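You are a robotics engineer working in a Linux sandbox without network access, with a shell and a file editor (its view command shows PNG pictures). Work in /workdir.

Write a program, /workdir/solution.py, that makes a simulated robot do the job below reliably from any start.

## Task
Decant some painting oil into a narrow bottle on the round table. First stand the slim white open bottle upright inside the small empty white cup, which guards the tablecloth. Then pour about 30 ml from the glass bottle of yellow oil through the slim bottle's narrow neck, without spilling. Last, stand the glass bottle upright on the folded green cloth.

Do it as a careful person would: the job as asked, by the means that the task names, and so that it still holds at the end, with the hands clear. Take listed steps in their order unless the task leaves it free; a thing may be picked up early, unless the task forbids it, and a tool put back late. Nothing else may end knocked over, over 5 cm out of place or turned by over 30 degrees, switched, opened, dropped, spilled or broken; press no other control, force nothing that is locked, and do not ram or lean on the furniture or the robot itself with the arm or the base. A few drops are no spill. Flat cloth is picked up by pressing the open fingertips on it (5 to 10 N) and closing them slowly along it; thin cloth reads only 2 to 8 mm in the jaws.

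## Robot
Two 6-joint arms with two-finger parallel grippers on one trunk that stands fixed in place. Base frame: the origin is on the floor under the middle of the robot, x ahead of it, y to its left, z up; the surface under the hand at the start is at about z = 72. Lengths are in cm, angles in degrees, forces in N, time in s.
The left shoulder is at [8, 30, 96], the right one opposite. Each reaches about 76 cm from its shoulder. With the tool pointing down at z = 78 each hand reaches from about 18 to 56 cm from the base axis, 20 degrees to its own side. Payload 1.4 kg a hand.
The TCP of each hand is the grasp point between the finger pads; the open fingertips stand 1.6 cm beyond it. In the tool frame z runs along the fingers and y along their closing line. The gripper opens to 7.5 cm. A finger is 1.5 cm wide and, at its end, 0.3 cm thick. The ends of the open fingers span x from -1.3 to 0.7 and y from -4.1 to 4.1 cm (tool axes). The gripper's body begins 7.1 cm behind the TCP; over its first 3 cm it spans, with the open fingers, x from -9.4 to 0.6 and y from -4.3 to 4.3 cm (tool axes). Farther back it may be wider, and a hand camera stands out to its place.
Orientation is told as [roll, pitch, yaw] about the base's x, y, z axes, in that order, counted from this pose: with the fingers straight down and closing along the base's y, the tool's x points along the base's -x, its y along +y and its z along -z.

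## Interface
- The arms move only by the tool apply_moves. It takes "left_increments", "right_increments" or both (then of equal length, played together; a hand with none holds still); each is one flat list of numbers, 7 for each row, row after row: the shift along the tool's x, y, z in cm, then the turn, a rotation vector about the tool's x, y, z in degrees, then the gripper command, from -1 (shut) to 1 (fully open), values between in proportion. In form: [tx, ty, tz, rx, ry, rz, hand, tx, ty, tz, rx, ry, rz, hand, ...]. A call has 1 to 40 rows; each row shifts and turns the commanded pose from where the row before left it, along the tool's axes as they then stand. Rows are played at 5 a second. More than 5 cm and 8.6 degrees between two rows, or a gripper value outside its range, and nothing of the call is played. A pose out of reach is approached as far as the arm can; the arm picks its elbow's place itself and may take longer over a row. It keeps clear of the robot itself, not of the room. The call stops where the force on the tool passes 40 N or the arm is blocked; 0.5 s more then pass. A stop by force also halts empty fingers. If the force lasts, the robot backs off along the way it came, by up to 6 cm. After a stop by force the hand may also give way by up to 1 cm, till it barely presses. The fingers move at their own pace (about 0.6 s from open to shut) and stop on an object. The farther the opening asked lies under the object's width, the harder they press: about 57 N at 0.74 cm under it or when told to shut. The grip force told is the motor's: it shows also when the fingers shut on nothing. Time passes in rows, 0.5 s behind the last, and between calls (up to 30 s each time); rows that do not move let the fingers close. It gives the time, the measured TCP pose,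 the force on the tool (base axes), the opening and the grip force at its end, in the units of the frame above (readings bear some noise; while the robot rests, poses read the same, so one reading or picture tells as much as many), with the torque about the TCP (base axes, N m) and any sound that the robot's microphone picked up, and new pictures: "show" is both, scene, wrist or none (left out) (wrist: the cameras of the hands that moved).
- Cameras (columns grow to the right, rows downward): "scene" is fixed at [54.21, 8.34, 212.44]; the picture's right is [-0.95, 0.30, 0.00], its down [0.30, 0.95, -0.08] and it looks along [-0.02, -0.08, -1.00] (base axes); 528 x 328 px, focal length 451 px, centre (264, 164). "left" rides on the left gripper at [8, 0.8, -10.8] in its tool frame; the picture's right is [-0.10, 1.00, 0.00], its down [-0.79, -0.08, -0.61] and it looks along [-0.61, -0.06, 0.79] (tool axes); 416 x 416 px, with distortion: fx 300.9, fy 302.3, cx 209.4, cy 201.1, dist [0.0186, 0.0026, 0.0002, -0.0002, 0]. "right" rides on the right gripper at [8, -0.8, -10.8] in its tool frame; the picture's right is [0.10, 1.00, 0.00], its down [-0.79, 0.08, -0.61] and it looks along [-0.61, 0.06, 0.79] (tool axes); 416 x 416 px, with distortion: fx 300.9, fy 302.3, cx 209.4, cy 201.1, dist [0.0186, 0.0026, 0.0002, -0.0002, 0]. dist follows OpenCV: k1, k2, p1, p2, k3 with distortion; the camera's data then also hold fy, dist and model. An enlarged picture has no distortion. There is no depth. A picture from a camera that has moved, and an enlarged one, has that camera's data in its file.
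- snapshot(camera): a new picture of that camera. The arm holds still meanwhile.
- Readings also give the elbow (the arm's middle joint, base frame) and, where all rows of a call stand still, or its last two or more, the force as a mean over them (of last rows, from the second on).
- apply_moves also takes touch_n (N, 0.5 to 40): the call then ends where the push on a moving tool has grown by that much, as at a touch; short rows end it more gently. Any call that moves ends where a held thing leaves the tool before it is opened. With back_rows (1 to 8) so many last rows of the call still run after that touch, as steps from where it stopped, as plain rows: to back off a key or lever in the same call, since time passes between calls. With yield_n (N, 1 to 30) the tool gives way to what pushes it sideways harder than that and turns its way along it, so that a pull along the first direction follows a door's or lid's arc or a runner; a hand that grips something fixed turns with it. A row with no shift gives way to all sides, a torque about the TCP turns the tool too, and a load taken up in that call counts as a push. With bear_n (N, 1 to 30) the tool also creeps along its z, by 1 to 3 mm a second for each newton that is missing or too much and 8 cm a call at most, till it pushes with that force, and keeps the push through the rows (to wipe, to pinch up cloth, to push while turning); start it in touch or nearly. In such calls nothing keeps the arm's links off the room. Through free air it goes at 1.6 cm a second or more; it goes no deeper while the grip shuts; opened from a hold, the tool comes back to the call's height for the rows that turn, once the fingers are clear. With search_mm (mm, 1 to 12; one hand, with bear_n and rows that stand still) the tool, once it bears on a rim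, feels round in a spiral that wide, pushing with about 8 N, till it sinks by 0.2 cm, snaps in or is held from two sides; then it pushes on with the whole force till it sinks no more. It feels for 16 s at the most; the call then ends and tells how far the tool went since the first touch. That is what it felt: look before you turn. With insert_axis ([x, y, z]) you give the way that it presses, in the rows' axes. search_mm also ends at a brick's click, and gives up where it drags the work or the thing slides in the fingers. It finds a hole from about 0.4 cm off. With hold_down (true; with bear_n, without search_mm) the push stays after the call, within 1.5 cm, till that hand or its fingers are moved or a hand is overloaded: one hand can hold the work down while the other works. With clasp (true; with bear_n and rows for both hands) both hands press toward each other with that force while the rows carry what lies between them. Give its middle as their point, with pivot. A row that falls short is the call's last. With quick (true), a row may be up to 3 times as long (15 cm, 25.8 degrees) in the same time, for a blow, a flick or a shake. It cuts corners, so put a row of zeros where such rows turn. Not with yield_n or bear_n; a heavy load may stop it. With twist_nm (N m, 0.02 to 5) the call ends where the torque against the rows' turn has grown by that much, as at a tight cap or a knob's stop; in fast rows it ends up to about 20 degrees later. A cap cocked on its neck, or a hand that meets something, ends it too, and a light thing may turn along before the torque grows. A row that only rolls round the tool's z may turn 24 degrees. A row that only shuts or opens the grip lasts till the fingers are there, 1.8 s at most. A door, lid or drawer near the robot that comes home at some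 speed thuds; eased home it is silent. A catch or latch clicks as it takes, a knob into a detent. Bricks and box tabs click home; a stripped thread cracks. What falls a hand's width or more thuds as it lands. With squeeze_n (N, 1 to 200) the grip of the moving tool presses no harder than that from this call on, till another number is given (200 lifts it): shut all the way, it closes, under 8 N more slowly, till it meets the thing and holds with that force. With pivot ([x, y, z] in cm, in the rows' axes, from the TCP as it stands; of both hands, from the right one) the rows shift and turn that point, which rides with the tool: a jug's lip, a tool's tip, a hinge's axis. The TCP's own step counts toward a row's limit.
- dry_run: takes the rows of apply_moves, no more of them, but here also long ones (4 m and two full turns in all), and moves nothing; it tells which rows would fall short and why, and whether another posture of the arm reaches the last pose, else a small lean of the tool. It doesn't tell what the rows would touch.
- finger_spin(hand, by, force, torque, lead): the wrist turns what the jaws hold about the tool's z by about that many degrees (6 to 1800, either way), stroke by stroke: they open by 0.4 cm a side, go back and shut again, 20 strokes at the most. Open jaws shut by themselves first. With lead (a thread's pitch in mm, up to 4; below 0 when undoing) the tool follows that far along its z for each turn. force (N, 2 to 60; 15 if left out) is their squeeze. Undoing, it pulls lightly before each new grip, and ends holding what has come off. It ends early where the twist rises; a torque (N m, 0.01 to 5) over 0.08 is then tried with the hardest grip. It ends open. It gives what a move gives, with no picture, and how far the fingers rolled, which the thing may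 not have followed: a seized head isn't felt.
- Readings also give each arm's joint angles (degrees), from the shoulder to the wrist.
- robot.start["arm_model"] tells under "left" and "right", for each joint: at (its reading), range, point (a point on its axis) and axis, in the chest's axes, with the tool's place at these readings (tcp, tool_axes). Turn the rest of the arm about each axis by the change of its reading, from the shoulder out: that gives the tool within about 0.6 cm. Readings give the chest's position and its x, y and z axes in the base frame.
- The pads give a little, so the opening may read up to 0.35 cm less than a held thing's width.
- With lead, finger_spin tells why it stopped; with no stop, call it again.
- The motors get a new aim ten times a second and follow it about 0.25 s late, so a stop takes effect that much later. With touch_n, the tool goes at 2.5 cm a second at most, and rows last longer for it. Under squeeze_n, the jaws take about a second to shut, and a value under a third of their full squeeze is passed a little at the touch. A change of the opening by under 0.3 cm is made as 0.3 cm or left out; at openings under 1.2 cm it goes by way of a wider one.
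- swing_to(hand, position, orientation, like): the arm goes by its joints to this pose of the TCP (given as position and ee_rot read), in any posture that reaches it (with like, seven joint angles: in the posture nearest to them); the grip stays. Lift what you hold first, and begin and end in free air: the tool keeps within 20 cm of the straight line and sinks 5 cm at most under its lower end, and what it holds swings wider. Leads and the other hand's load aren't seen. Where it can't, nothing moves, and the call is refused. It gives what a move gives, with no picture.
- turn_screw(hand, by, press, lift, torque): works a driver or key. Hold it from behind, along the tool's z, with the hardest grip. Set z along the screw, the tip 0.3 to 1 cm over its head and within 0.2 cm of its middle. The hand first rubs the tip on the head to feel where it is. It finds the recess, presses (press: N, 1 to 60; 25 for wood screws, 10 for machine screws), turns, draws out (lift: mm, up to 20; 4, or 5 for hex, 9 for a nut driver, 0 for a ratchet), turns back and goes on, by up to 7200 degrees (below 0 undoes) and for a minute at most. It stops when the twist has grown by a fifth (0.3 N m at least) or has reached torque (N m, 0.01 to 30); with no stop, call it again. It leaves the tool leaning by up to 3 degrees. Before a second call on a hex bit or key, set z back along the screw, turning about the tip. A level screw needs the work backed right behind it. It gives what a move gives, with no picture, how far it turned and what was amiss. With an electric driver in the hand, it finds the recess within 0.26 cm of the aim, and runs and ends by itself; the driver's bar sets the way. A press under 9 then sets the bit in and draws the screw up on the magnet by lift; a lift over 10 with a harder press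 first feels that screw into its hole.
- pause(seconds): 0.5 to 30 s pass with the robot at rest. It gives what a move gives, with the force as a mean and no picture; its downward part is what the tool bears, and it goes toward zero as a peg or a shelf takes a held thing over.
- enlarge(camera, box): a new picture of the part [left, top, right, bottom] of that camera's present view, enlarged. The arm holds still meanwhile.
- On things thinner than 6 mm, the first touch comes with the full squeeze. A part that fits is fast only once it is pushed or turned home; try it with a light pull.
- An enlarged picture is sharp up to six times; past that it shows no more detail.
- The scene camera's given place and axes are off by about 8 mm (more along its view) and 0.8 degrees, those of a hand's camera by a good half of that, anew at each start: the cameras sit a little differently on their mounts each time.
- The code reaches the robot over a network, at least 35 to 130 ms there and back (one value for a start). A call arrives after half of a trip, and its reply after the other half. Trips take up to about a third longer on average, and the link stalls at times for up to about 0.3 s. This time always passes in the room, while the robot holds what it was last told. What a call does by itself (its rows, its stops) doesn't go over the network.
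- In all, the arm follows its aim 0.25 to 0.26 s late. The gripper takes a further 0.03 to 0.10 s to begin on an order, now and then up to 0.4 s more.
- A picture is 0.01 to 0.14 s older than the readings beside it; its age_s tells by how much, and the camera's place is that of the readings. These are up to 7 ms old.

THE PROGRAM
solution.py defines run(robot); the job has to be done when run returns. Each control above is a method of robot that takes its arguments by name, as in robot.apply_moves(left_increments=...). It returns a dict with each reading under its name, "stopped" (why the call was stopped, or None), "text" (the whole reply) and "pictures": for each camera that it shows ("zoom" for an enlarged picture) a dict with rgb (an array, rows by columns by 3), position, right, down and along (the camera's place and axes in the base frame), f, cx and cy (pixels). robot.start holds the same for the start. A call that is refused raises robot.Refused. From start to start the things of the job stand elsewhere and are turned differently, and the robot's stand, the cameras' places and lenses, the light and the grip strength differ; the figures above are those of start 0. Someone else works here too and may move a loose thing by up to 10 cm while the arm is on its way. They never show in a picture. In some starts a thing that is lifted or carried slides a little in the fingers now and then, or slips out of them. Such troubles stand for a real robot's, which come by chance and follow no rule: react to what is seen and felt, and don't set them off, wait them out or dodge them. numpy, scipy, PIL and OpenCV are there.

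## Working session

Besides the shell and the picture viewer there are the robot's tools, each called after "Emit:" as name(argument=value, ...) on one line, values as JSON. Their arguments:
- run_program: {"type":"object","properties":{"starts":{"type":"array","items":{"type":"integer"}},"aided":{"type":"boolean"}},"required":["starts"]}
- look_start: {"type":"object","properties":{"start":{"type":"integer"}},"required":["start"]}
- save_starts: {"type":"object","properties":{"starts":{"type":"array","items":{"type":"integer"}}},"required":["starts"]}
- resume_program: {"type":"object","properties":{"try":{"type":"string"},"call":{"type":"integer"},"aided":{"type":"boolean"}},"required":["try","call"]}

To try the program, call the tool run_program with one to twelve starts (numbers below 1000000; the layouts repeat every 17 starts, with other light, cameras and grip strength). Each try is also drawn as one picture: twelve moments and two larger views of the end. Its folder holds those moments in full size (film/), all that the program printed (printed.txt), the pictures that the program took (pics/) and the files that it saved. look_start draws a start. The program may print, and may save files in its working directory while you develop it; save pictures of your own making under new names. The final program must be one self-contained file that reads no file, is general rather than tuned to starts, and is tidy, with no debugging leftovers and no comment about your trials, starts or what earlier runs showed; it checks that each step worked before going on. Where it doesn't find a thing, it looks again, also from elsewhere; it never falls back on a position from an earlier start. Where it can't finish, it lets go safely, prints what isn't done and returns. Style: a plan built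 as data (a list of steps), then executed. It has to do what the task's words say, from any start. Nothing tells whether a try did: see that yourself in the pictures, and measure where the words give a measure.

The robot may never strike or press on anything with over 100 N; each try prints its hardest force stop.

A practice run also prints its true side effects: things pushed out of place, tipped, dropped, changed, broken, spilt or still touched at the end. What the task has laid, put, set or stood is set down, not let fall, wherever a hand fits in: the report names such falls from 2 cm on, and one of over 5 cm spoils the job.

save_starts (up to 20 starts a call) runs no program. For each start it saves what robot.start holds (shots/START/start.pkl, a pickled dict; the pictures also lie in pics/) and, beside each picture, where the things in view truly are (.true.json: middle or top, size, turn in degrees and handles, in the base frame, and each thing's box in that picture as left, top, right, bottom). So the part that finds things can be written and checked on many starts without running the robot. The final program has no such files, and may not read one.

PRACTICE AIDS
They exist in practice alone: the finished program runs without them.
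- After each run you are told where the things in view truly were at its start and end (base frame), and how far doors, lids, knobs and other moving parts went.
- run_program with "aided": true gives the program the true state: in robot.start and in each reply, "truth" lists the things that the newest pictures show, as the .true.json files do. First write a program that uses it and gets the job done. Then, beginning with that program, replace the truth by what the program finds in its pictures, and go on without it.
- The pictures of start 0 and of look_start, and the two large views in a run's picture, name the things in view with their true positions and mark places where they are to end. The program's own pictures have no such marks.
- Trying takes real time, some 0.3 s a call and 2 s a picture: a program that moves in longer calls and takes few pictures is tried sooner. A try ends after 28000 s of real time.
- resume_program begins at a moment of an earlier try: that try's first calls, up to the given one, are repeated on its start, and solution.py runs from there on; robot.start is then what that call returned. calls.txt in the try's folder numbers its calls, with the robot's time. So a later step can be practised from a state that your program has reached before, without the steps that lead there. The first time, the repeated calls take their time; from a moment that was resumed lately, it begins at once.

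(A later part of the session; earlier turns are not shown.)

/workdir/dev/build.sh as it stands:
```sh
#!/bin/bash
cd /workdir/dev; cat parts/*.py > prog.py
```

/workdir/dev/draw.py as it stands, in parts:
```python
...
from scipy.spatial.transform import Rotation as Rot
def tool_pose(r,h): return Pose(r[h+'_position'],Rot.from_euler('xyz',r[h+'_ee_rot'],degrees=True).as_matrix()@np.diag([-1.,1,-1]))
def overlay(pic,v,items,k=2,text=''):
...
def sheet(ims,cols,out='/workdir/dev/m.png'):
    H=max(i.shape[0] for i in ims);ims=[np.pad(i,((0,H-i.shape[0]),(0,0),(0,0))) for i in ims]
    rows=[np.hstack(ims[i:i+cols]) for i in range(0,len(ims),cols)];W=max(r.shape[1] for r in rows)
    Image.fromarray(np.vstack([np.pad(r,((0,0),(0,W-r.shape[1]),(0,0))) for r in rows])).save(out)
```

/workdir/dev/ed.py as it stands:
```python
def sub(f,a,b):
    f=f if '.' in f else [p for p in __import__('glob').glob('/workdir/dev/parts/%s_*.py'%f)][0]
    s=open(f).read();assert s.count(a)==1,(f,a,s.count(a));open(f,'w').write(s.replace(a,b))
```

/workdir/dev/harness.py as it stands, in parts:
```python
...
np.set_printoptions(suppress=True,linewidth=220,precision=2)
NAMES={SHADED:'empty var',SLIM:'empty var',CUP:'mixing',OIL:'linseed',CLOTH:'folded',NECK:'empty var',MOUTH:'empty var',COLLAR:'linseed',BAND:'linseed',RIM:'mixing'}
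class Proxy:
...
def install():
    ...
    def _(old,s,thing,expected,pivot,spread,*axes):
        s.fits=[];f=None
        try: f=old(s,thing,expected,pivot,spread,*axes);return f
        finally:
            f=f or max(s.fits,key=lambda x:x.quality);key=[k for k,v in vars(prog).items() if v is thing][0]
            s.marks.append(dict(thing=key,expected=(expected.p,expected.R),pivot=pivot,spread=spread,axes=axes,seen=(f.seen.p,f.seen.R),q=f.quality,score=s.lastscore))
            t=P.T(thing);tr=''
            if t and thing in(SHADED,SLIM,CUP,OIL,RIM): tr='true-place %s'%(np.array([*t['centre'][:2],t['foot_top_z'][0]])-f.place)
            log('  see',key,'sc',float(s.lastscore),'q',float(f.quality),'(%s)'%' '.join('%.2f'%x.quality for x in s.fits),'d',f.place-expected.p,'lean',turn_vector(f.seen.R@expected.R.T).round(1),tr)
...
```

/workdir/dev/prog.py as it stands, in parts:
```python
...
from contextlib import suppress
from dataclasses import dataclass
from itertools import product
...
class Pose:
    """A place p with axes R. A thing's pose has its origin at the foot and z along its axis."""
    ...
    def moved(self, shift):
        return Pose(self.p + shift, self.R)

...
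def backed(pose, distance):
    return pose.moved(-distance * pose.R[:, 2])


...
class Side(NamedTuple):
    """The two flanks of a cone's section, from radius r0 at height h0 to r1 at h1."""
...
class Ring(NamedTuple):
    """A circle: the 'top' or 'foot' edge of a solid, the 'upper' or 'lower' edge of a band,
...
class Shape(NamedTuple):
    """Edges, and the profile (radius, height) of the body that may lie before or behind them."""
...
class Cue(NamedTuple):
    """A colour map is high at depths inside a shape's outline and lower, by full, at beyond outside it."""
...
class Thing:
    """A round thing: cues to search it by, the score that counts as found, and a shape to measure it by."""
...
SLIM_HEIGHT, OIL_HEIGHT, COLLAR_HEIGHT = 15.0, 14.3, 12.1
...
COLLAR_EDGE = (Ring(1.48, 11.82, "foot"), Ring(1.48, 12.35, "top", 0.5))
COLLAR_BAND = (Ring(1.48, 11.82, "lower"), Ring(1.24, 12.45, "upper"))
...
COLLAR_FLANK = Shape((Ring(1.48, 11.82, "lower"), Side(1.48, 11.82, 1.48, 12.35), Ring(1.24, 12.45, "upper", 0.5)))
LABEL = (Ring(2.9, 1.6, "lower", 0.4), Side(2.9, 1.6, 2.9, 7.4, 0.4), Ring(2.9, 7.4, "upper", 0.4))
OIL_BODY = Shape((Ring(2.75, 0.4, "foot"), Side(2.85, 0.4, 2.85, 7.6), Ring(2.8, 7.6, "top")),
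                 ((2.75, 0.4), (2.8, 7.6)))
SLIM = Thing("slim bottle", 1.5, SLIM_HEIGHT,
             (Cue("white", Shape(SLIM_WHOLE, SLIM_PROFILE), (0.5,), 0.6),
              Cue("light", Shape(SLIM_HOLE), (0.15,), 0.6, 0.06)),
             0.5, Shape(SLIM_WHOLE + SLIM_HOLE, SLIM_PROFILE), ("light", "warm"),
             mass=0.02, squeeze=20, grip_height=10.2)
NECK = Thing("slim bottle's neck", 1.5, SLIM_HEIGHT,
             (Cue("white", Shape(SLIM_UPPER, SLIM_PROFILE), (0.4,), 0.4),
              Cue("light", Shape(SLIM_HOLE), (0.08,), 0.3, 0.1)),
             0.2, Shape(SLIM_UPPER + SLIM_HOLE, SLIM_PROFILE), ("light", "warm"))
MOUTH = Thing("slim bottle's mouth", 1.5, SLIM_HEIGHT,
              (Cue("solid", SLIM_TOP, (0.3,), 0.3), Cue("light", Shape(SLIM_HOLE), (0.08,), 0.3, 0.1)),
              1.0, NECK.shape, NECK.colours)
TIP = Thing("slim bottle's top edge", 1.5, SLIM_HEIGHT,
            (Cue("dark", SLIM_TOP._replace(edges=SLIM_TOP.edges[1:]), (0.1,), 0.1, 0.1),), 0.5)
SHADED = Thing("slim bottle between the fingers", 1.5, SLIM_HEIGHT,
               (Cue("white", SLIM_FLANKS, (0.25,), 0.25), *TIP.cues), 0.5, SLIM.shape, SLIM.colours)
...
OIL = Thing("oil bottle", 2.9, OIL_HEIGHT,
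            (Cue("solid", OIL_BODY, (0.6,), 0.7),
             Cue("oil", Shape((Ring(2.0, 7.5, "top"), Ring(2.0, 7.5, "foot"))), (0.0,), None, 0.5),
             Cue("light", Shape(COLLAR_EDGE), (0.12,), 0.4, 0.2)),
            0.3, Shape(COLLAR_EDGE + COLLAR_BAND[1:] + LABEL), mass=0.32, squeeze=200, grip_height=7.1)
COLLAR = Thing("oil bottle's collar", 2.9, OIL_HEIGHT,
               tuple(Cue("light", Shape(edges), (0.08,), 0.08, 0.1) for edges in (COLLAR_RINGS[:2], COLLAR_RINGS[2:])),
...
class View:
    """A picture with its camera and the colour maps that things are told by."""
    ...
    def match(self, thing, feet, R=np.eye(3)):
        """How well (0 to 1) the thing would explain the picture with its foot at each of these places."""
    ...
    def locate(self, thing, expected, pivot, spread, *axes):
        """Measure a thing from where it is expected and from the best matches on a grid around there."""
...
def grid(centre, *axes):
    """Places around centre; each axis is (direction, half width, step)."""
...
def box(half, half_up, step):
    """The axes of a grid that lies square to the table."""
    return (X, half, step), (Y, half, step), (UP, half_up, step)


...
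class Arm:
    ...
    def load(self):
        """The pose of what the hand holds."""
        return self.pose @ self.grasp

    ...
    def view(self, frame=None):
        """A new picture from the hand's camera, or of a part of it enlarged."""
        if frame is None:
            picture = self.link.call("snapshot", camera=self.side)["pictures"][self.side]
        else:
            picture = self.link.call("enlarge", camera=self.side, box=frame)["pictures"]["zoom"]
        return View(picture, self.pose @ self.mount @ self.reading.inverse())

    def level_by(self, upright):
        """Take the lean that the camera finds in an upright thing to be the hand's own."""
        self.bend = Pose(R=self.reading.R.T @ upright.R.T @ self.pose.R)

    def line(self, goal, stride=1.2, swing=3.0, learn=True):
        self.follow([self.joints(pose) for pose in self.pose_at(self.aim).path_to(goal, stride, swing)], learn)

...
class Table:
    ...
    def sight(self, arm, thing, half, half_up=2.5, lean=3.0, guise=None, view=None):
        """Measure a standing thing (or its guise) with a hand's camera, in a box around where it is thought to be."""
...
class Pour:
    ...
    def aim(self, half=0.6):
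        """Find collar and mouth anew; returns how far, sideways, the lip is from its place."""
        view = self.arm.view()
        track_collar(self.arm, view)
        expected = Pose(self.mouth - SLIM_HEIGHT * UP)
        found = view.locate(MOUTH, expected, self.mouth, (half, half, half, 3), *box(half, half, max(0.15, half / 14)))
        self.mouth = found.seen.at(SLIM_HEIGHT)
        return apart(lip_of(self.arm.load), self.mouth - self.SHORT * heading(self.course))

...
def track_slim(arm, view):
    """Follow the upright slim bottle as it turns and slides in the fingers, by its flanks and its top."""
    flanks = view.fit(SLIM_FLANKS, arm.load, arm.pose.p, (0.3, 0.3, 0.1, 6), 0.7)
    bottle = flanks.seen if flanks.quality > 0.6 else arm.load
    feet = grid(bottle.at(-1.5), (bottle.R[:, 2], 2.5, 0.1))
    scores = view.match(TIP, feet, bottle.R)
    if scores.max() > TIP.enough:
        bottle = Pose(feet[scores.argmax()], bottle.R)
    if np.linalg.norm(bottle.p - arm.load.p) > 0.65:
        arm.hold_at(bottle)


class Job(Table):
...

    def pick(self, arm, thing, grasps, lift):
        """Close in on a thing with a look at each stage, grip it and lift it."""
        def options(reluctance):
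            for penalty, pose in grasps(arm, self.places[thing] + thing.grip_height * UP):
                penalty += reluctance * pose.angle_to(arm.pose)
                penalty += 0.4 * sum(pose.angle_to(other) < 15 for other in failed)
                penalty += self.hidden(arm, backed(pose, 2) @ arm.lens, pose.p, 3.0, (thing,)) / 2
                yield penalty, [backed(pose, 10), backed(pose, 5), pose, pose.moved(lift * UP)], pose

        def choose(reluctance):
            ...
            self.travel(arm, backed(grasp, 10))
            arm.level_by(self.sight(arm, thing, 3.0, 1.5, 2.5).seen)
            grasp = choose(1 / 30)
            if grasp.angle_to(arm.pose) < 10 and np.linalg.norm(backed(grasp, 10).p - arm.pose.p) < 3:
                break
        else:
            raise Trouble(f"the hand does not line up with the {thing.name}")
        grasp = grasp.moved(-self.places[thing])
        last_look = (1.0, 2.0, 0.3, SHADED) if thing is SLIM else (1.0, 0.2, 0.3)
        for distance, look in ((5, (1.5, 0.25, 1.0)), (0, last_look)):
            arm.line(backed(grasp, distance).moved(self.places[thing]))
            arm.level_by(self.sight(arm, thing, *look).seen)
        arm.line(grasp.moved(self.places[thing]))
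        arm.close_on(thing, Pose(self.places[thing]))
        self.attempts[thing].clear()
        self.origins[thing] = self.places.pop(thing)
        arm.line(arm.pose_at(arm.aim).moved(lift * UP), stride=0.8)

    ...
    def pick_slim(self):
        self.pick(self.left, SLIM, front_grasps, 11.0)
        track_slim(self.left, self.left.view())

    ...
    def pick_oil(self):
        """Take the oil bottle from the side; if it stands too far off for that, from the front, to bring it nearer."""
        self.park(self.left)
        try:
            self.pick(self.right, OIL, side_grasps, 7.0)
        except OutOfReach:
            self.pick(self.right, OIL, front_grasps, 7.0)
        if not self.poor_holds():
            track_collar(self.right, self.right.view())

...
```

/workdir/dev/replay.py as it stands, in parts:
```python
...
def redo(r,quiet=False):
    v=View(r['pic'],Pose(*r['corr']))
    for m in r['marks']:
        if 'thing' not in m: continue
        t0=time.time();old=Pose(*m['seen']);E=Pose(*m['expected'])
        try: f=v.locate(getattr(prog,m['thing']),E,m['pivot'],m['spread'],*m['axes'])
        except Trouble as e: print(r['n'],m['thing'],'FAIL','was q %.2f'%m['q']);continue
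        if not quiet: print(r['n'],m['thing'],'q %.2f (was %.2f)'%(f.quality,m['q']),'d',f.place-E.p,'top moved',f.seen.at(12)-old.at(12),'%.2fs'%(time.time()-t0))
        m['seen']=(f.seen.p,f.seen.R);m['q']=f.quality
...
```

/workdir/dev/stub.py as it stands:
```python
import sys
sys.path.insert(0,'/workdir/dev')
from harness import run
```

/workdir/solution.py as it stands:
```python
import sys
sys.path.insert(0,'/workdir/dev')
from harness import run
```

```bash
cd /workdir/dev; cat > t_front.py <<'E'
import glob,pickle,sys,time,os,dataclasses
from replay import *
from draw import overlay
rep=dataclasses.replace
D=[]
for run in ('038_start156','040_start173'):
    for r in load(run):
        for m in r['marks']:
            if m.get('thing')=='OIL' and m['spread'][0]<=1.5 and r['corr'] and np.array(r['pic']['position'])[2]<84: D.append((run[-3:]+'/%d'%r['n'],r['pic'],r['corr'],m))
WALL=Shape(tuple(e._replace(weight=1.0) for e in LABEL)+COLLAR_EDGE[:1]+(Side(2.87,7.4,2.87,8.5),))
FL=Shape((Side(2.85,0.4,2.85,5.0),))
G={'old':OIL,
   'a':rep(OIL,cues=OIL.cues[:2]),
   'b':rep(OIL,cues=(Cue('solid',FL,(0.3,),0.3),),shape=WALL,colours=('light','warm'),enough=0.5),
   'c':rep(OIL,cues=(Cue('solid',FL,(0.3,),0.3),Cue('light',Shape(LABEL[::2]),(0.15,),0.15,0.1)),shape=WALL,colours=('light','warm'),enough=0.5),
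   }
rng=np.random.default_rng(1);ims=[]
for name,pic,corr,m in D:
    v=View(pic,Pose(*corr));E0=Pose(*m['expected']);print(name,m['spread'])
    for k,g in G.items():
        out=[];first=None;rng=np.random.default_rng(1)
        for t in range(5):
            E=E0.moved(rng.normal(0,1,3)*[0.3,0.3,0.15]*(t>0))
            h=m['spread'][0];sp,ax=(m['spread'],m['axes']) if k=='old' else ((h,h,0.75,m['spread'][3]),box(h,0.5,h/6))
            try: f=v.locate(g,E,m['pivot'],sp,*ax);out.append([*(f.place-E0.p),f.quality]);first=first or f
            except Trouble: out.append([np.nan]*4)
        o=np.array(out);sc=v.match(g,grid(E0.p,*ax)).max()
        print('    %3s sc %.2f'%(k,sc),np.nanmean(o,0),'sd',np.nanstd(o,0),'fails',np.isnan(o[:,0]).sum())
        if k==sys.argv[1] and first: ims.append(overlay(pic,v,[(g.shape,first.seen,(255,0,0))],1,name)[:,90:330])
sheet(ims,7)
E
PYTHONPATH=.:$PYTHONPATH python t_front.py c 2>&1 | grep -v Warn
```

```text
  print('    %3s sc %.2f'%(k,sc),np.nanmean(o,0),'sd',np.nanstd(o,0),'fails',np.isnan(o[:,0]).sum())
  var = nanvar(a, axis=axis, dtype=dtype, out=out, ddof=ddof,
156/52 (1.0, 1.0, 0.30000000000000004, 0.3)
    old sc 0.05 [0.01 0.01 0.13 0.84] sd [0.   0.   0.   0.01] fails 0
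      a sc 0.51 [0.01 0.01 0.13 0.85] sd [0. 0. 0. 0.] fails 0
      b sc 1.00 [-0.16 -0.04  0.25  0.79] sd [0.2  0.06 0.14 0.08] fails 0
      c sc 0.78 [-0.06 -0.01  0.18  0.83] sd [0. 0. 0. 0.] fails 0
173/51 (1.0, 1.0, 0.30000000000000004, 0.3)
    old sc 0.07 [0.03 0.09 0.13 0.81] sd [0.   0.   0.   0.01] fails 2
      a sc 0.69 [0.03 0.1  0.13 0.82] sd [0.   0.01 0.   0.01] fails 0
      b sc 1.00 [0.   0.13 0.2  0.78] sd [0.17 0.15 0.03 0.07] fails 0
      c sc 0.80 [-0.08  0.05  0.22  0.81] sd [0. 0. 0. 0.] fails 0
173/69 (1.0, 1.0, 0.30000000000000004, 0.3)
    old sc 0.07 [ 0.09  0.09 -0.1   0.68] sd [0. 0. 0. 0.] fails 4
      a sc 0.66 [ 0.16  0.2  -0.07  0.69] sd [0.13 0.23 0.05 0.  ] fails 0
      b sc 1.00 [ 0.09  0.09 -0.1   0.65] sd [0.   0.   0.   0.01] fails 0
      c sc 0.50 [0.14 0.18 0.37 0.71] sd [0.1  0.15 0.12 0.01] fails 0
173/85 (1.5, 1.5, 0.375, 1.0)
    old sc 0.12 [0.25 0.14 0.21 0.89] sd [0. 0. 0. 0.] fails 0
      a sc 0.52 [0.25 0.14 0.22 0.89] sd [0. 0. 0. 0.] fails 0
      b sc 1.00 [0.2  0.12 0.25 0.86] sd [0.09 0.08 0.   0.07] fails 0
      c sc 0.81 [0.2  0.13 0.25 0.87] sd [0.09 0.06 0.   0.05] fails 0
173/87 (1.0, 1.0, 0.30000000000000004, 0.3)
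    old sc 0.04 [nan nan nan nan] sd [nan nan nan nan] fails 5
      a sc 0.22 [-0.24 -0.44  0.25  0.61] sd [0.21 0.15 0.1  0.05] fails 3
      b sc 0.99 [-0.22 -0.42 -0.3   0.62] sd [0.09 0.07 0.39 0.07] fails 1
      c sc 0.65 [-0.13 -0.36  0.19  0.73] sd [0. 0. 0. 0.] fails 0
173/103 (1.5, 1.5, 0.375, 1.0)
    old sc 0.26 [-0.06  0.1  -0.02  0.68] sd [0.15 0.56 0.09 0.05] fails 0
      a sc 0.59 [0.04 0.08 0.05 0.7 ] sd [0.15 0.31 0.07 0.01] fails 0
      b sc 1.00 [-0.23 -0.48  0.27  0.7 ] sd [0. 0. 0. 0.] fails 0
      c sc 0.42 [-0.16 -0.16  0.29  0.7 ] sd [0.11 0.58 0.24 0.02] fails 0
173/105 (1.0, 1.0, 0.30000000000000004, 0.3)
    old sc 0.08 [nan nan nan nan] sd [nan nan nan nan] fails 5
      a sc 0.42 [0.12 0.07 0.03 0.68] sd [0. 0. 0. 0.] fails 2
      b sc 1.00 [0.13 0.07 0.02 0.68] sd [0. 0. 0. 0.] fails 0
      c sc 0.38 [ 0.14  0.11 -0.48  0.66] sd [0.   0.02 0.57 0.01] fails 0
173/123 (1.0, 1.0, 0.30000000000000004, 0.3)
    old sc 0.07 [nan nan nan nan] sd [nan nan nan nan] fails 5
      a sc 0.66 [0.07 0.04 0.05 0.75] sd [0.12 0.11 0.   0.07] fails 0
      b sc 1.00 [-0.08 -0.07 -0.05  0.78] sd [0.   0.   0.34 0.09] fails 0
      c sc 0.83 [-0.08 -0.07  0.12  0.82] sd [0. 0. 0. 0.] fails 0
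```

View /workdir/dev/m.png

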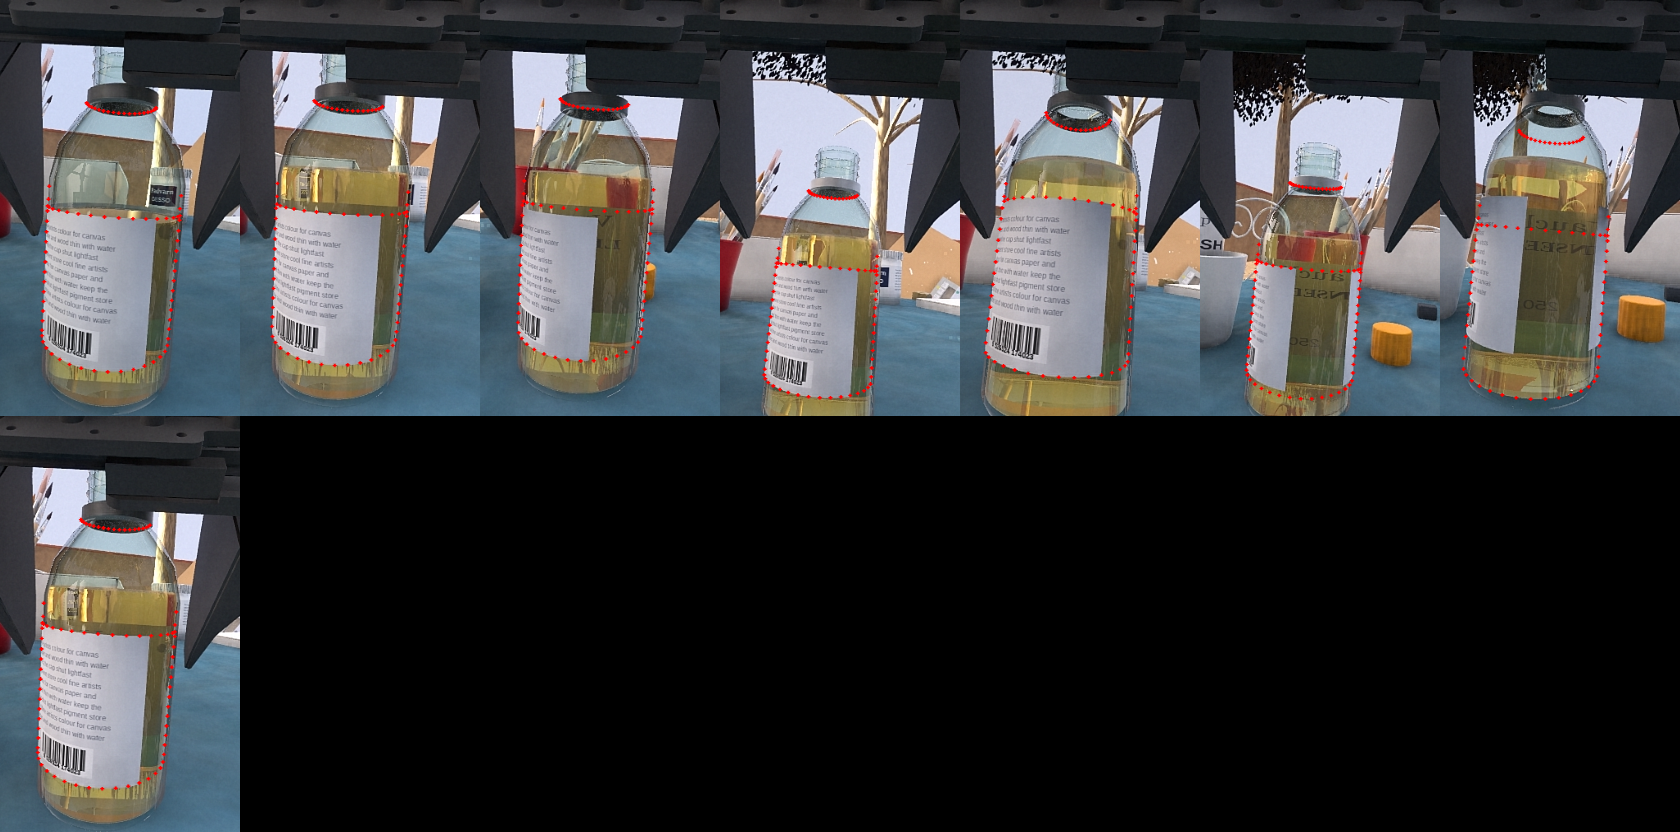

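```bash
cd /workdir/dev; cat > /tmp/e.py <<'E'
from ed import sub
sub('b','''COLLAR = Thing(''','''LABELLED = Thing("oil bottle under the hand", 2.9, OIL_HEIGHT,
                 (Cue("solid", Shape((Side(2.85, 0.4, 2.85, 5.0),)), (0.3,), 0.3),
                  Cue("light", Shape(LABEL[::2]), (0.15,), 0.15, 0.1)),
                 0.5, Shape((*(edge._replace(weight=1.0) for edge in LABEL), COLLAR_EDGE[0], Side(2.87, 7.4, 2.87, 8.5))),
                 ("light", "warm"))
COLLAR = Thing(''')
sub('b','''              1.0, NECK.shape, NECK.colours)
''','''              1.0, NECK.shape, NECK.colours)
KNOWN_MOUTH = replace(MOUTH, enough=0.4)
''')
sub('a','from dataclasses import dataclass','from dataclasses import dataclass, replace')
sub('f','''        found = view.locate(MOUTH, expected, self.mouth, (half, half, half, 3), *box(half, half, max(0.15, half / 14)))
''','''        found = view.locate(MOUTH if half > 1 else KNOWN_MOUTH, expected, self.mouth, (half, half, half, 3),
                            *box(half, half, max(0.15, half / 14)))
''')
sub('g','''    def pick(self, arm, thing, grasps, lift):
        """Close in on a thing with a look at each stage, grip it and lift it."""''','''    def pick(self, arm, thing, grasps, lift, guises):
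        """Close in on a thing with a look at each stage, grip it and lift it. The guises tell
        how it looks from just before the fingers and from between them."""''')
sub('g','''        last_look = (1.0, 2.0, 0.3, SHADED) if thing is SLIM else (1.0, 0.2, 0.3)
        for distance, look in ((5, (1.5, 0.25, 1.0)), (0, last_look)):
            arm.line(backed(grasp, distance).moved(self.places[thing]))
            arm.level_by(self.sight(arm, thing, *look).seen)
''','''        searches = (1.5, 0.25, 1.0), (1.0, 2.0 if thing is SLIM else 0.2, 0.3)
        for distance, search, guise in zip((5, 0), searches, guises):
            arm.line(backed(grasp, distance).moved(self.places[thing]))
            arm.level_by(self.sight(arm, thing, *search, guise).seen)
''')
sub('g','front_grasps, 11.0)','front_grasps, 11.0, (SLIM, SHADED))')
sub('g','side_grasps, 7.0)','side_grasps, 7.0, (OIL, OIL))')
sub('g','OIL, front_grasps, 7.0)','OIL, front_grasps, 7.0, (LABELLED, LABELLED))')
sub('g','arm.load.p) > 0.65:','arm.load.p) > 0.45:')
sub('harness.py',"NAMES={SHADED:","NAMES={LABELLED:'linseed',KNOWN_MOUTH:'empty var',SHADED:")
sub('harness.py',"thing in(SHADED,","thing in(LABELLED,SHADED,")
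E
PYTHONPATH=.:$PYTHONPATH python /tmp/e.py; ./build.sh; awk 'length>120{print FILENAME": "FNR}' parts/*.py; cat t_harness.py; PYTHONPATH=.:$PYTHONPATH python t_harness.py; grep -h "SLID slim" ../runs/03[6-9]*/trace.txt ../runs/040*/trace.txt
```

```text
parts/b_things.py: 170
import pickle,json,os,harness
os.chdir('/tmp')
class R:
    start=pickle.load(open('/workdir/shots/0/start.pkl','rb'));Refused=KeyError
    j=json.load(open('/workdir/shots/0/pics/000_scene.true.json'));start['truth']=j if isinstance(j,list) else j['things']
    def snapshot(s,camera): return dict(s.start,text='')
    def apply_moves(s,**k): raise SystemExit(print('reached first move',harness.LOG))
harness.run(R())
reached first move ['0 t0   see FINGERS sc 0.97 q 0.99 (0.19 0.99) d [ 0.42  0.52 -0.37] lean [ 0. -0. -0.] ', '0 t0 mount left [ 0.41 -0.52 -0.37]', '0 t0   see FINGERS sc 0.98 q 0.99 (0.64 0.99) d [-0.34 -0.52  0.7 ] lean [-0. -0.  0.] ', '0 t0 mount right [-0.34  0.52  0.69]', '0 t0 ## find the things', '1 t0 KEYS snapshot True True [-0.3, 0.1, 0.0]', '1 t0 survey 0.63 0.81 0.92 0.85 oil  [45.5  9.5]e[ 1.1 -0.2] cup [58.5 11.5]e[ 0.9 -0.2] slim [68. 18.]e[0.7 0. ] gree [ 53. -10.]e[ 1.2 -0.3]', '1 t0 ## pick up the slim bottle']
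20 t52 SLID slim bottle [ 0.07  0.09 -0.  ] 5.27
21 t49 SLID slim bottle [-0.22  0.06 -0.01] 3.22
25 t53 SLID slim bottle [0.   0.03 0.  ] 3.67
45 t101 SLID slim bottle [-0.12  0.05 -0.  ] 5.56
47 t103 SLID slim bottle [-0.1   0.03 -0.01] 8.30
49 t105 SLID slim bottle [-0.07 -0.   -0.01] 3.91
59 t136 SLID slim bottle [ 0.03 -0.18 -0.01] 3.59
14 t33 SLID slim bottle [0.04 0.   1.  ] 2.19
22 t52 SLID slim bottle [ 0.02 -0.04  0.6 ] 0.79
14 t36 SLID slim bottle [-0.06 -0.02  1.5 ] 1.72
33 t101 SLID slim bottle [0.13 0.   0.3 ] 4.81
64 t182 SLID slim bottle [-0.04 -0.05 -1.6 ] 8.27
14 t35 SLID slim bottle [-0.05  0.13  0.8 ] 1.17
22 t53 SLID slim bottle [0.  0.  0.7] 0.00
14 t30 SLID slim bottle [ 0.03 -0.03  1.  ] 1.53
```

```bash
cd /workdir/dev; cat > /tmp/e.py <<'E'
from ed import sub
sub('b','''                 0.5, Shape((*(edge._replace(weight=1.0) for edge in LABEL), COLLAR_EDGE[0], Side(2.87, 7.4, 2.87, 8.5))),
                 ("light", "warm"))
''','''                 0.5, Shape(LABEL + COLLAR_EDGE[:1] + (Side(2.87, 7.4, 2.87, 8.5),)), ("light", "warm"))
''')
sub('b','''LABEL = (Ring(2.9, 1.6, "lower", 0.4), Side(2.9, 1.6, 2.9, 7.4, 0.4), Ring(2.9, 7.4, "upper", 0.4))
''','''LABEL = (Ring(2.9, 1.6, "lower"), Side(2.9, 1.6, 2.9, 7.4), Ring(2.9, 7.4, "upper"))
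''')
sub('b','''            0.3, Shape(COLLAR_EDGE + COLLAR_BAND[1:] + LABEL), mass=0.32, squeeze=200, grip_height=7.1)
''','''            0.3, Shape(COLLAR_EDGE + COLLAR_BAND[1:] + tuple(edge._replace(weight=0.4) for edge in LABEL)),
            mass=0.32, squeeze=200, grip_height=7.1)
''')
sub('t_front.py',"   'a':","   'L':LABELLED,\n   'a':")
sub('t_front.py',"if k=='old' else","if k in('old','L') else")
E
PYTHONPATH=.:$PYTHONPATH python /tmp/e.py; ./build.sh; awk 'length>120{print FILENAME": "FNR}' parts/*.py; PYTHONPATH=.:$PYTHONPATH python t_front.py L 2>&1 | grep -E "^1|  L sc"; PYTHONPATH=.:$PYTHONPATH python t_harness.py | cut -c1-60; cp stub.py ../solution.py
```

```text
156/52 (1.0, 1.0, 0.30000000000000004, 0.3)
      L sc 0.74 [-0.06 -0.01  0.17  0.83] sd [0. 0. 0. 0.] fails 0
173/51 (1.0, 1.0, 0.30000000000000004, 0.3)
      L sc 0.80 [-0.08  0.05  0.21  0.81] sd [0. 0. 0. 0.] fails 0
173/69 (1.0, 1.0, 0.30000000000000004, 0.3)
      L sc 0.45 [0.21 0.22 0.1  0.66] sd [0.14 0.16 0.19 0.06] fails 0
173/85 (1.5, 1.5, 0.375, 1.0)
      L sc 0.81 [0.2  0.13 0.25 0.87] sd [0.09 0.06 0.   0.05] fails 0
173/87 (1.0, 1.0, 0.30000000000000004, 0.3)
      L sc 0.65 [-0.13 -0.35  0.19  0.73] sd [0. 0. 0. 0.] fails 0
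173/103 (1.5, 1.5, 0.375, 1.0)
      L sc 0.42 [-0.23 -0.48  0.27  0.7 ] sd [0. 0. 0. 0.] fails 0
173/105 (1.0, 1.0, 0.30000000000000004, 0.3)
      L sc 0.22 [ 0.04 -0.06  0.09  0.66] sd [0.15 0.21 0.13 0.04] fails 1
173/123 (1.0, 1.0, 0.30000000000000004, 0.3)
      L sc 0.83 [-0.08 -0.07  0.12  0.82] sd [0. 0. 0. 0.] fails 0
reached first move ['0 t0   see FINGERS sc 0.97 q 0.99 (0.19
```

Emit:
run_program(starts=[173,156,172,167,169,190,178,179], aided=true)

```text
start 173: the program ran to its end; ended at 292 s after 176 calls; force stops 0; side effects: none; picture: runs/041_start173/film.png
truly, at the start (base frame, cm): empty varnish bottle middle [70.9, 10.9, 79.5], turned -58.0 degrees; mixing cup top [58.3, 5.4, 72.4], turned -126.0 degrees; linseed oil bottle middle [63.1, -6.2, 79.1], turned -171.0 degrees; folded cleaning cloth middle [50.9, -23.2, 73.0], turned -27.0 degrees; water tub middle [57.4, -48.4, 78.2], turned -153.0 degrees; white bottle cap middle [41.0, -5.7, 73.1], turned -135.0 degrees; mixing cup middle [58.3, 5.4, 75.5], turned -126.0 degrees; paint tube middle [72.3, -37.9, 72.7], turned 130.0 degrees; paint tube middle [73.9, -39.7, 72.7], turned 130.0 degrees; tube cap middle [75.9, -34.9, 73.1], turned 130.0 degrees; paint tube middle [75.4, -41.4, 72.7], turned 130.0 degrees; tube cap middle [77.5, -36.7, 73.1], turned 130.0 degrees; paint tube middle [76.8, -43.4, 72.7], turned 130.0 degrees; tube cap middle [79.0, -38.4, 73.1], turned 130.0 degrees; red brush pot middle [80.9, 23.2, 77.0], turned -135.0 degrees; tube cap middle [80.4, -40.4, 73.1], turned 130.0 degrees
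truly, at the end (base frame, cm): empty varnish bottle middle [58.6, 5.3, 79.9], turned -66.0 degrees; mixing cup top [58.3, 5.4, 72.4], turned -126.0 degrees; linseed oil bottle middle [50.9, -21.6, 81.2], turned 177.0 degrees; folded cleaning cloth middle [50.9, -23.2, 73.0], turned -27.0 degrees; water tub middle [57.4, -48.4, 78.2], turned -153.0 degrees; white bottle cap middle [41.0, -5.7, 73.1], turned -135.0 degrees
truly, parts that move: charcoal box tray slides from 0 (shut) to 82 (open) mm: 0 at the start, 0 to 0 on the way, 0 at the end
done, with about 29 ml poured

start 156: the program ran to its end; ended at 299 s after 170 calls; force stops 0; side effects: none; picture: runs/041_start156/film.png
truly, at the start (base frame, cm): empty varnish bottle middle [70.9, 10.9, 79.5], turned -58.0 degrees; mixing cup top [58.3, 5.4, 72.4], turned -126.0 degrees; linseed oil bottle middle [63.1, -6.2, 79.1], turned -171.0 degrees; folded cleaning cloth middle [50.9, -23.2, 73.0], turned -27.0 degrees; water tub middle [57.4, -48.4, 78.2], turned -153.0 degrees; white bottle cap middle [41.0, -5.7, 73.1], turned -135.0 degrees; mixing cup middle [58.3, 5.4, 75.5], turned -126.0 degrees; paint tube middle [72.3, -37.9, 72.7], turned 130.0 degrees; paint tube middle [73.9, -39.7, 72.7], turned 130.0 degrees; tube cap middle [75.9, -34.9, 73.1], turned 130.0 degrees; paint tube middle [75.4, -41.4, 72.7], turned 130.0 degrees; tube cap middle [77.5, -36.7, 73.1], turned 130.0 degrees; narrow white paintbrush middle [79.8, 21.7, 79.2], turned -157.0 degrees; paint tube middle [76.8, -43.4, 72.7], turned 130.0 degrees; tube cap middle [79.0, -38.4, 73.1], turned 130.0 degrees; red brush pot middle [80.9, 23.2, 77.0], turned -135.0 degrees
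truly, at the end (base frame, cm): empty varnish bottle middle [58.6, 5.5, 79.9], turned -66.0 degrees; mixing cup top [58.3, 5.4, 72.4], turned -126.0 degrees; linseed oil bottle middle [50.7, -22.0, 81.2], turned 173.0 degrees; folded cleaning cloth middle [50.9, -23.2, 73.0], turned -27.0 degrees; water tub middle [57.4, -48.4, 78.2], turned -153.0 degrees; white bottle cap middle [41.0, -5.7, 73.1], turned -135.0 degrees
truly, parts that move: charcoal box tray slides from 0 (shut) to 82 (open) mm: 0 at the start, 0 to 0 on the way, 0 at the end
done, with about 29 ml poured

start 172: the program ran to its end; ended at 430 s after 245 calls; force stops 0; side effects: none; picture: runs/041_start172/film.png
truly, at the start (base frame, cm): empty varnish bottle middle [65.5, 11.4, 79.5], turned -148.0 degrees; mixing cup top [55.9, 3.5, 72.4], turned -154.0 degrees; linseed oil bottle middle [45.0, -7.1, 79.1], turned 20.0 degrees; folded cleaning cloth middle [60.5, -17.3, 73.0], turned 85.0 degrees; water tub middle [50.3, -48.4, 78.2], turned -153.0 degrees; white bottle cap middle [33.9, -5.7, 73.1], turned -135.0 degrees; paint tube middle [65.2, -37.9, 72.7], turned 130.0 degrees; paint tube middle [66.8, -39.7, 72.7], turned 130.0 degrees; tube cap middle [68.8, -34.9, 73.1], turned 130.0 degrees; mixing cup middle [55.9, 3.5, 75.5], turned -154.0 degrees; paint tube middle [68.4, -41.4, 72.7], turned 130.0 degrees; tube cap middle [70.4, -36.7, 73.1], turned 130.0 degrees; narrow white paintbrush middle [72.8, 21.7, 79.2], turned -157.0 degrees; paint tube middle [69.7, -43.4, 72.7], turned 130.0 degrees; wide orange flat paintbrush middle [76.0, 28.8, 83.9], turned -107.0 degrees; tube cap middle [72.0, -38.4, 73.1], turned 130.0 degrees
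truly, at the end (base frame, cm): empty varnish bottle middle [56.3, 3.4, 79.9], turned -153.0 degrees; mixing cup top [55.9, 3.5, 72.4], turned -154.0 degrees; linseed oil bottle middle [60.6, -16.7, 81.2], turned 26.0 degrees; folded cleaning cloth middle [60.5, -17.3, 73.0], turned 85.0 degrees; water tub middle [50.3, -48.4, 78.2], turned -153.0 degrees; white bottle cap middle [33.9, -5.7, 73.1], turned -135.0 degrees; paint tube middle [65.2, -37.9, 72.7], turned 130.0 degrees
truly, parts that move: charcoal box tray slides from 0 (shut) to 82 (open) mm: 0 at the start, 0 to 0 on the way, 0 at the end
setback: the oil bottle slipped out
done, with about 28 ml poured

start 167: the program ran to its end; ended at 227 s after 153 calls; force stops 0; side effects: none; picture: runs/041_start167/film.png
truly, at the start (base frame, cm): empty varnish bottle middle [68.5, 8.4, 79.5], turned -133.0 degrees; mixing cup top [58.1, 8.1, 72.4], turned 110.0 degrees; linseed oil bottle middle [51.1, -1.1, 79.1], turned 55.0 degrees; folded cleaning cloth middle [60.5, -15.1, 73.0], turned 147.0 degrees; water tub middle [57.4, -48.4, 78.2], turned -153.0 degrees; white bottle cap middle [41.0, -5.7, 73.1], turned -135.0 degrees; mixing cup middle [58.1, 8.1, 75.5], turned 110.0 degrees; paint tube middle [72.3, -37.9, 72.7], turned 130.0 degrees; paint tube middle [73.9, -39.7, 72.7], turned 130.0 degrees; tube cap middle [75.9, -34.9, 73.1], turned 130.0 degrees; paint tube middle [75.4, -41.4, 72.7], turned 130.0 degrees; tube cap middle [77.5, -36.7, 73.1], turned 130.0 degrees; paint tube middle [76.8, -43.4, 72.7], turned 130.0 degrees; tube cap middle [79.0, -38.4, 73.1], turned 130.0 degrees; red brush pot middle [80.9, 23.2, 77.0], turned -135.0 degrees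; tube cap middle [80.4, -40.4, 73.1], turned 130.0 degrees
truly, at the end (base frame, cm): empty varnish bottle middle [58.5, 8.2, 79.9], turned -129.0 degrees; mixing cup top [58.1, 8.1, 72.4], turned 110.0 degrees; linseed oil bottle middle [60.8, -15.1, 81.2], turned 31.0 degrees; folded cleaning cloth middle [60.5, -15.1, 73.0], turned 147.0 degrees; water tub middle [57.4, -48.4, 78.2], turned -153.0 degrees; white bottle cap middle [41.0, -5.7, 73.1], turned -135.0 degrees; mixing cup middle [58.1, 8.1, 75.5], turned 110.0 degrees
truly, parts that move: charcoal box tray slides from 0 (shut) to 82 (open) mm: 0 at the start, 0 to 0 on the way, 0 at the end
done, with about 30 ml poured

start 169: the program ran to its end; ended at 405 s after 144 calls; force stops 0; side effects: oil bottle tipped; spilled 89 ml or g; something was spilt; picture: runs/041_start169/film.png
truly, at the start (base frame, cm): empty varnish bottle middle [60.2, 6.1, 79.5], turned 34.0 degrees; mixing cup top [64.5, 14.3, 72.4], turned 139.0 degrees; linseed oil bottle middle [49.0, 3.5, 79.1], turned -112.0 degrees; folded cleaning cloth middle [54.6, -16.7, 73.0], turned -169.0 degrees; water tub middle [53.9, -44.8, 78.2], turned -153.0 degrees; white bottle cap middle [37.5, -2.1, 73.1], turned -135.0 degrees; mixing cup middle [64.5, 14.3, 75.5], turned 139.0 degrees; paint tube middle [68.8, -34.4, 72.7], turned 130.0 degrees; paint tube middle [70.3, -36.1, 72.7], turned 130.0 degrees; tube cap middle [72.4, -31.4, 73.1], turned 130.0 degrees; paint tube middle [71.9, -37.9, 72.7], turned 130.0 degrees; tube cap middle [73.9, -33.1, 73.1], turned 130.0 degrees; narrow white paintbrush middle [76.3, 25.2, 79.2], turned -157.0 degrees; paint tube middle [73.2, -39.8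, 72.7], turned 130.0 degrees; tube cap middle [75.5, -34.9, 73.1], turned 130.0 degrees; red brush pot middle [77.3, 26.7, 77.0], turned -135.0 degrees
truly, at the end (base frame, cm): empty varnish bottle middle [62.3, 12.3, 79.9], turned 42.0 degrees; mixing cup top [62.0, 12.6, 72.4], turned 141.0 degrees; linseed oil bottle middle [50.1, -1.0, 74.9], turned -154.0 degrees; folded cleaning cloth middle [54.6, -16.7, 73.0], turned -169.0 degrees; water tub middle [53.9, -44.8, 78.2], turned -153.0 degrees; white bottle cap middle [37.5, -2.1, 73.1], turned -135.0 degrees; mixing cup middle [62.0, 12.6, 75.5], turned 141.0 degrees
truly, parts that move: charcoal box tray slides from 0 (shut) to 82 (open) mm: 0 at the start, 0 to 0 on the way, 0 at the end
setback: the oil bottle's collar is not clear to see
setback: the oil bottle's collar is not clear to see
setback: the oil bottle is not where it was expected
setback: the oil bottle is not to be seen
setback: the oil bottle is not to be seen
setback: the oil bottle is not to be seen
setback: the oil bottle is not to be seen
setback: the oil bottle is not to be seen
not done: find the things; see that it stands upright; pick up the oil bottle; pour 30 ml into the slim bottle; stand the oil bottle on the cloth; take the hands clear

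start 190: the program ran to its end; ended at 323 s after 191 calls; force stops 0; side effects: none; picture: runs/041_start190/film.png
truly, at the start (base frame, cm): empty varnish bottle middle [70.9, 10.9, 79.5], turned -58.0 degrees; mixing cup top [58.3, 5.4, 72.4], turned -126.0 degrees; linseed oil bottle middle [63.1, -6.2, 79.1], turned -171.0 degrees; folded cleaning cloth middle [50.9, -23.2, 73.0], turned -27.0 degrees; water tub middle [57.4, -48.4, 78.2], turned -153.0 degrees; white bottle cap middle [41.0, -5.7, 73.1], turned -135.0 degrees; mixing cup middle [58.3, 5.4, 75.5], turned -126.0 degrees; paint tube middle [72.3, -37.9, 72.7], turned 130.0 degrees; paint tube middle [73.9, -39.7, 72.7], turned 130.0 degrees; tube cap middle [75.9, -34.9, 73.1], turned 130.0 degrees; paint tube middle [75.4, -41.4, 72.7], turned 130.0 degrees; tube cap middle [77.5, -36.7, 73.1], turned 130.0 degrees; paint tube middle [76.8, -43.4, 72.7], turned 130.0 degrees; tube cap middle [79.0, -38.4, 73.1], turned 130.0 degrees; red brush pot middle [80.9, 23.2, 77.0], turned -135.0 degrees; tube cap middle [80.4, -40.4, 73.1], turned 130.0 degrees
truly, at the end (base frame, cm): empty varnish bottle middle [58.6, 5.2, 79.9], turned -70.0 degrees; mixing cup top [58.3, 5.4, 72.4], turned -126.0 degrees; linseed oil bottle middle [50.4, -21.6, 81.2], turned 177.0 degrees; folded cleaning cloth middle [50.9, -23.2, 73.0], turned -27.0 degrees; water tub middle [57.4, -48.4, 78.2], turned -153.0 degrees; white bottle cap middle [41.0, -5.7, 73.1], turned -135.0 degrees
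truly, parts that move: charcoal box tray slides from 0 (shut) to 82 (open) mm: 0 at the start, 0 to 0 on the way, 0 at the end
setback: the oil bottle slipped out
done, with about 31 ml poured

start 178: the program ran to its end; ended at 240 s after 156 calls; force stops 0; side effects: none; picture: runs/041_start178/film.png
truly, at the start (base frame, cm): empty varnish bottle middle [69.3, 7.9, 79.5], turned 149.0 degrees; mixing cup top [58.1, 9.7, 72.4], turned 16.0 degrees; linseed oil bottle middle [51.1, 1.5, 79.1], turned 145.0 degrees; folded cleaning cloth middle [48.6, -22.4, 73.0], turned -66.0 degrees; water tub middle [53.9, -44.8, 78.2], turned -153.0 degrees; mixing cup middle [58.1, 9.7, 75.5], turned 16.0 degrees; white bottle cap middle [37.5, -2.1, 73.1], turned -135.0 degrees; paint tube middle [68.8, -34.4, 72.7], turned 130.0 degrees; paint tube middle [70.3, -36.1, 72.7], turned 130.0 degrees; tube cap middle [72.4, -31.4, 73.1], turned 130.0 degrees; paint tube middle [71.9, -37.9, 72.7], turned 130.0 degrees; tube cap middle [73.9, -33.1, 73.1], turned 130.0 degrees; paint tube middle [73.2, -39.8, 72.7], turned 130.0 degrees; tube cap middle [75.5, -34.9, 73.1], turned 130.0 degrees; red brush pot middle [77.3, 26.7, 77.0], turned -135.0 degrees; paint tube middle [75.0, -41.4, 72.7], turned 130.0 degrees
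truly, at the end (base frame, cm): empty varnish bottle middle [58.0, 9.6, 79.9], turned 178.0 degrees; mixing cup top [58.1, 9.7, 72.4], turned 16.0 degrees; linseed oil bottle middle [48.8, -21.0, 81.2], turned 121.0 degrees; folded cleaning cloth middle [48.6, -22.4, 73.0], turned -66.0 degrees; water tub middle [53.9, -44.8, 78.2], turned -153.0 degrees; white bottle cap middle [37.5, -2.1, 73.1], turned -135.0 degrees; mixing cup middle [58.1, 9.7, 75.5], turned 16.0 degrees
truly, parts that move: charcoal box tray slides from 0 (shut) to 82 (open) mm: 0 at the start, 0 to 0 on the way, 0 at the end
done, with about 27 ml poured

start 179: the program ran to its end; ended at 242 s after 157 calls; force stops 0; side effects: none; picture: runs/041_start179/film.png
truly, at the start (base frame, cm): empty varnish bottle middle [56.9, 4.6, 79.5], turned -118.0 degrees; mixing cup top [66.8, 6.7, 72.4], turned -153.0 degrees; linseed oil bottle middle [58.5, -5.9, 79.1], turned -107.0 degrees; folded cleaning cloth middle [62.6, -26.0, 73.0], turned 180.0 degrees; white bottle cap middle [37.5, -9.2, 73.1], turned -135.0 degrees; water tub middle [53.9, -51.9, 78.2], turned -153.0 degrees; paint tube middle [68.8, -41.5, 72.7], turned 130.0 degrees; tube cap middle [72.4, -38.4, 73.1], turned 130.0 degrees; paint tube middle [70.3, -43.2, 72.7], turned 130.0 degrees; mixing cup middle [66.8, 6.7, 75.5], turned -153.0 degrees; tube cap middle [73.9, -40.2, 73.1], turned 130.0 degrees; paint tube middle [71.9, -45.0, 72.7], turned 130.0 degrees; narrow white paintbrush middle [76.3, 18.2, 79.2], turned -157.0 degrees; tube cap middle [75.5, -41.9, 73.1], turned 130.0 degrees; paint tube middle [73.2, -46.9, 72.7], turned 130.0 degrees; red brush pot middle [77.3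, 19.7, 77.0], turned -135.0 degrees
truly, at the end (base frame, cm): empty varnish bottle middle [66.9, 7.0, 79.9], turned -119.0 degrees; mixing cup top [66.8, 6.7, 72.4], turned -153.0 degrees; linseed oil bottle middle [62.6, -24.7, 81.2], turned -127.0 degrees; folded cleaning cloth middle [62.6, -26.0, 73.0], turned 180.0 degrees; white bottle cap middle [37.5, -9.2, 73.1], turned -135.0 degrees; water tub middle [53.9, -51.9, 78.2], turned -153.0 degrees
truly, parts that move: charcoal box tray slides from 0 (shut) to 82 (open) mm: 0 at the start, 0 to 0 on the way, 0 at the end; white box lid turns from 0 (shut) to 170 (open) degrees: -0 at the start, -0 to -0 on the way, -0 at the end
done, with about 27 ml poured
```

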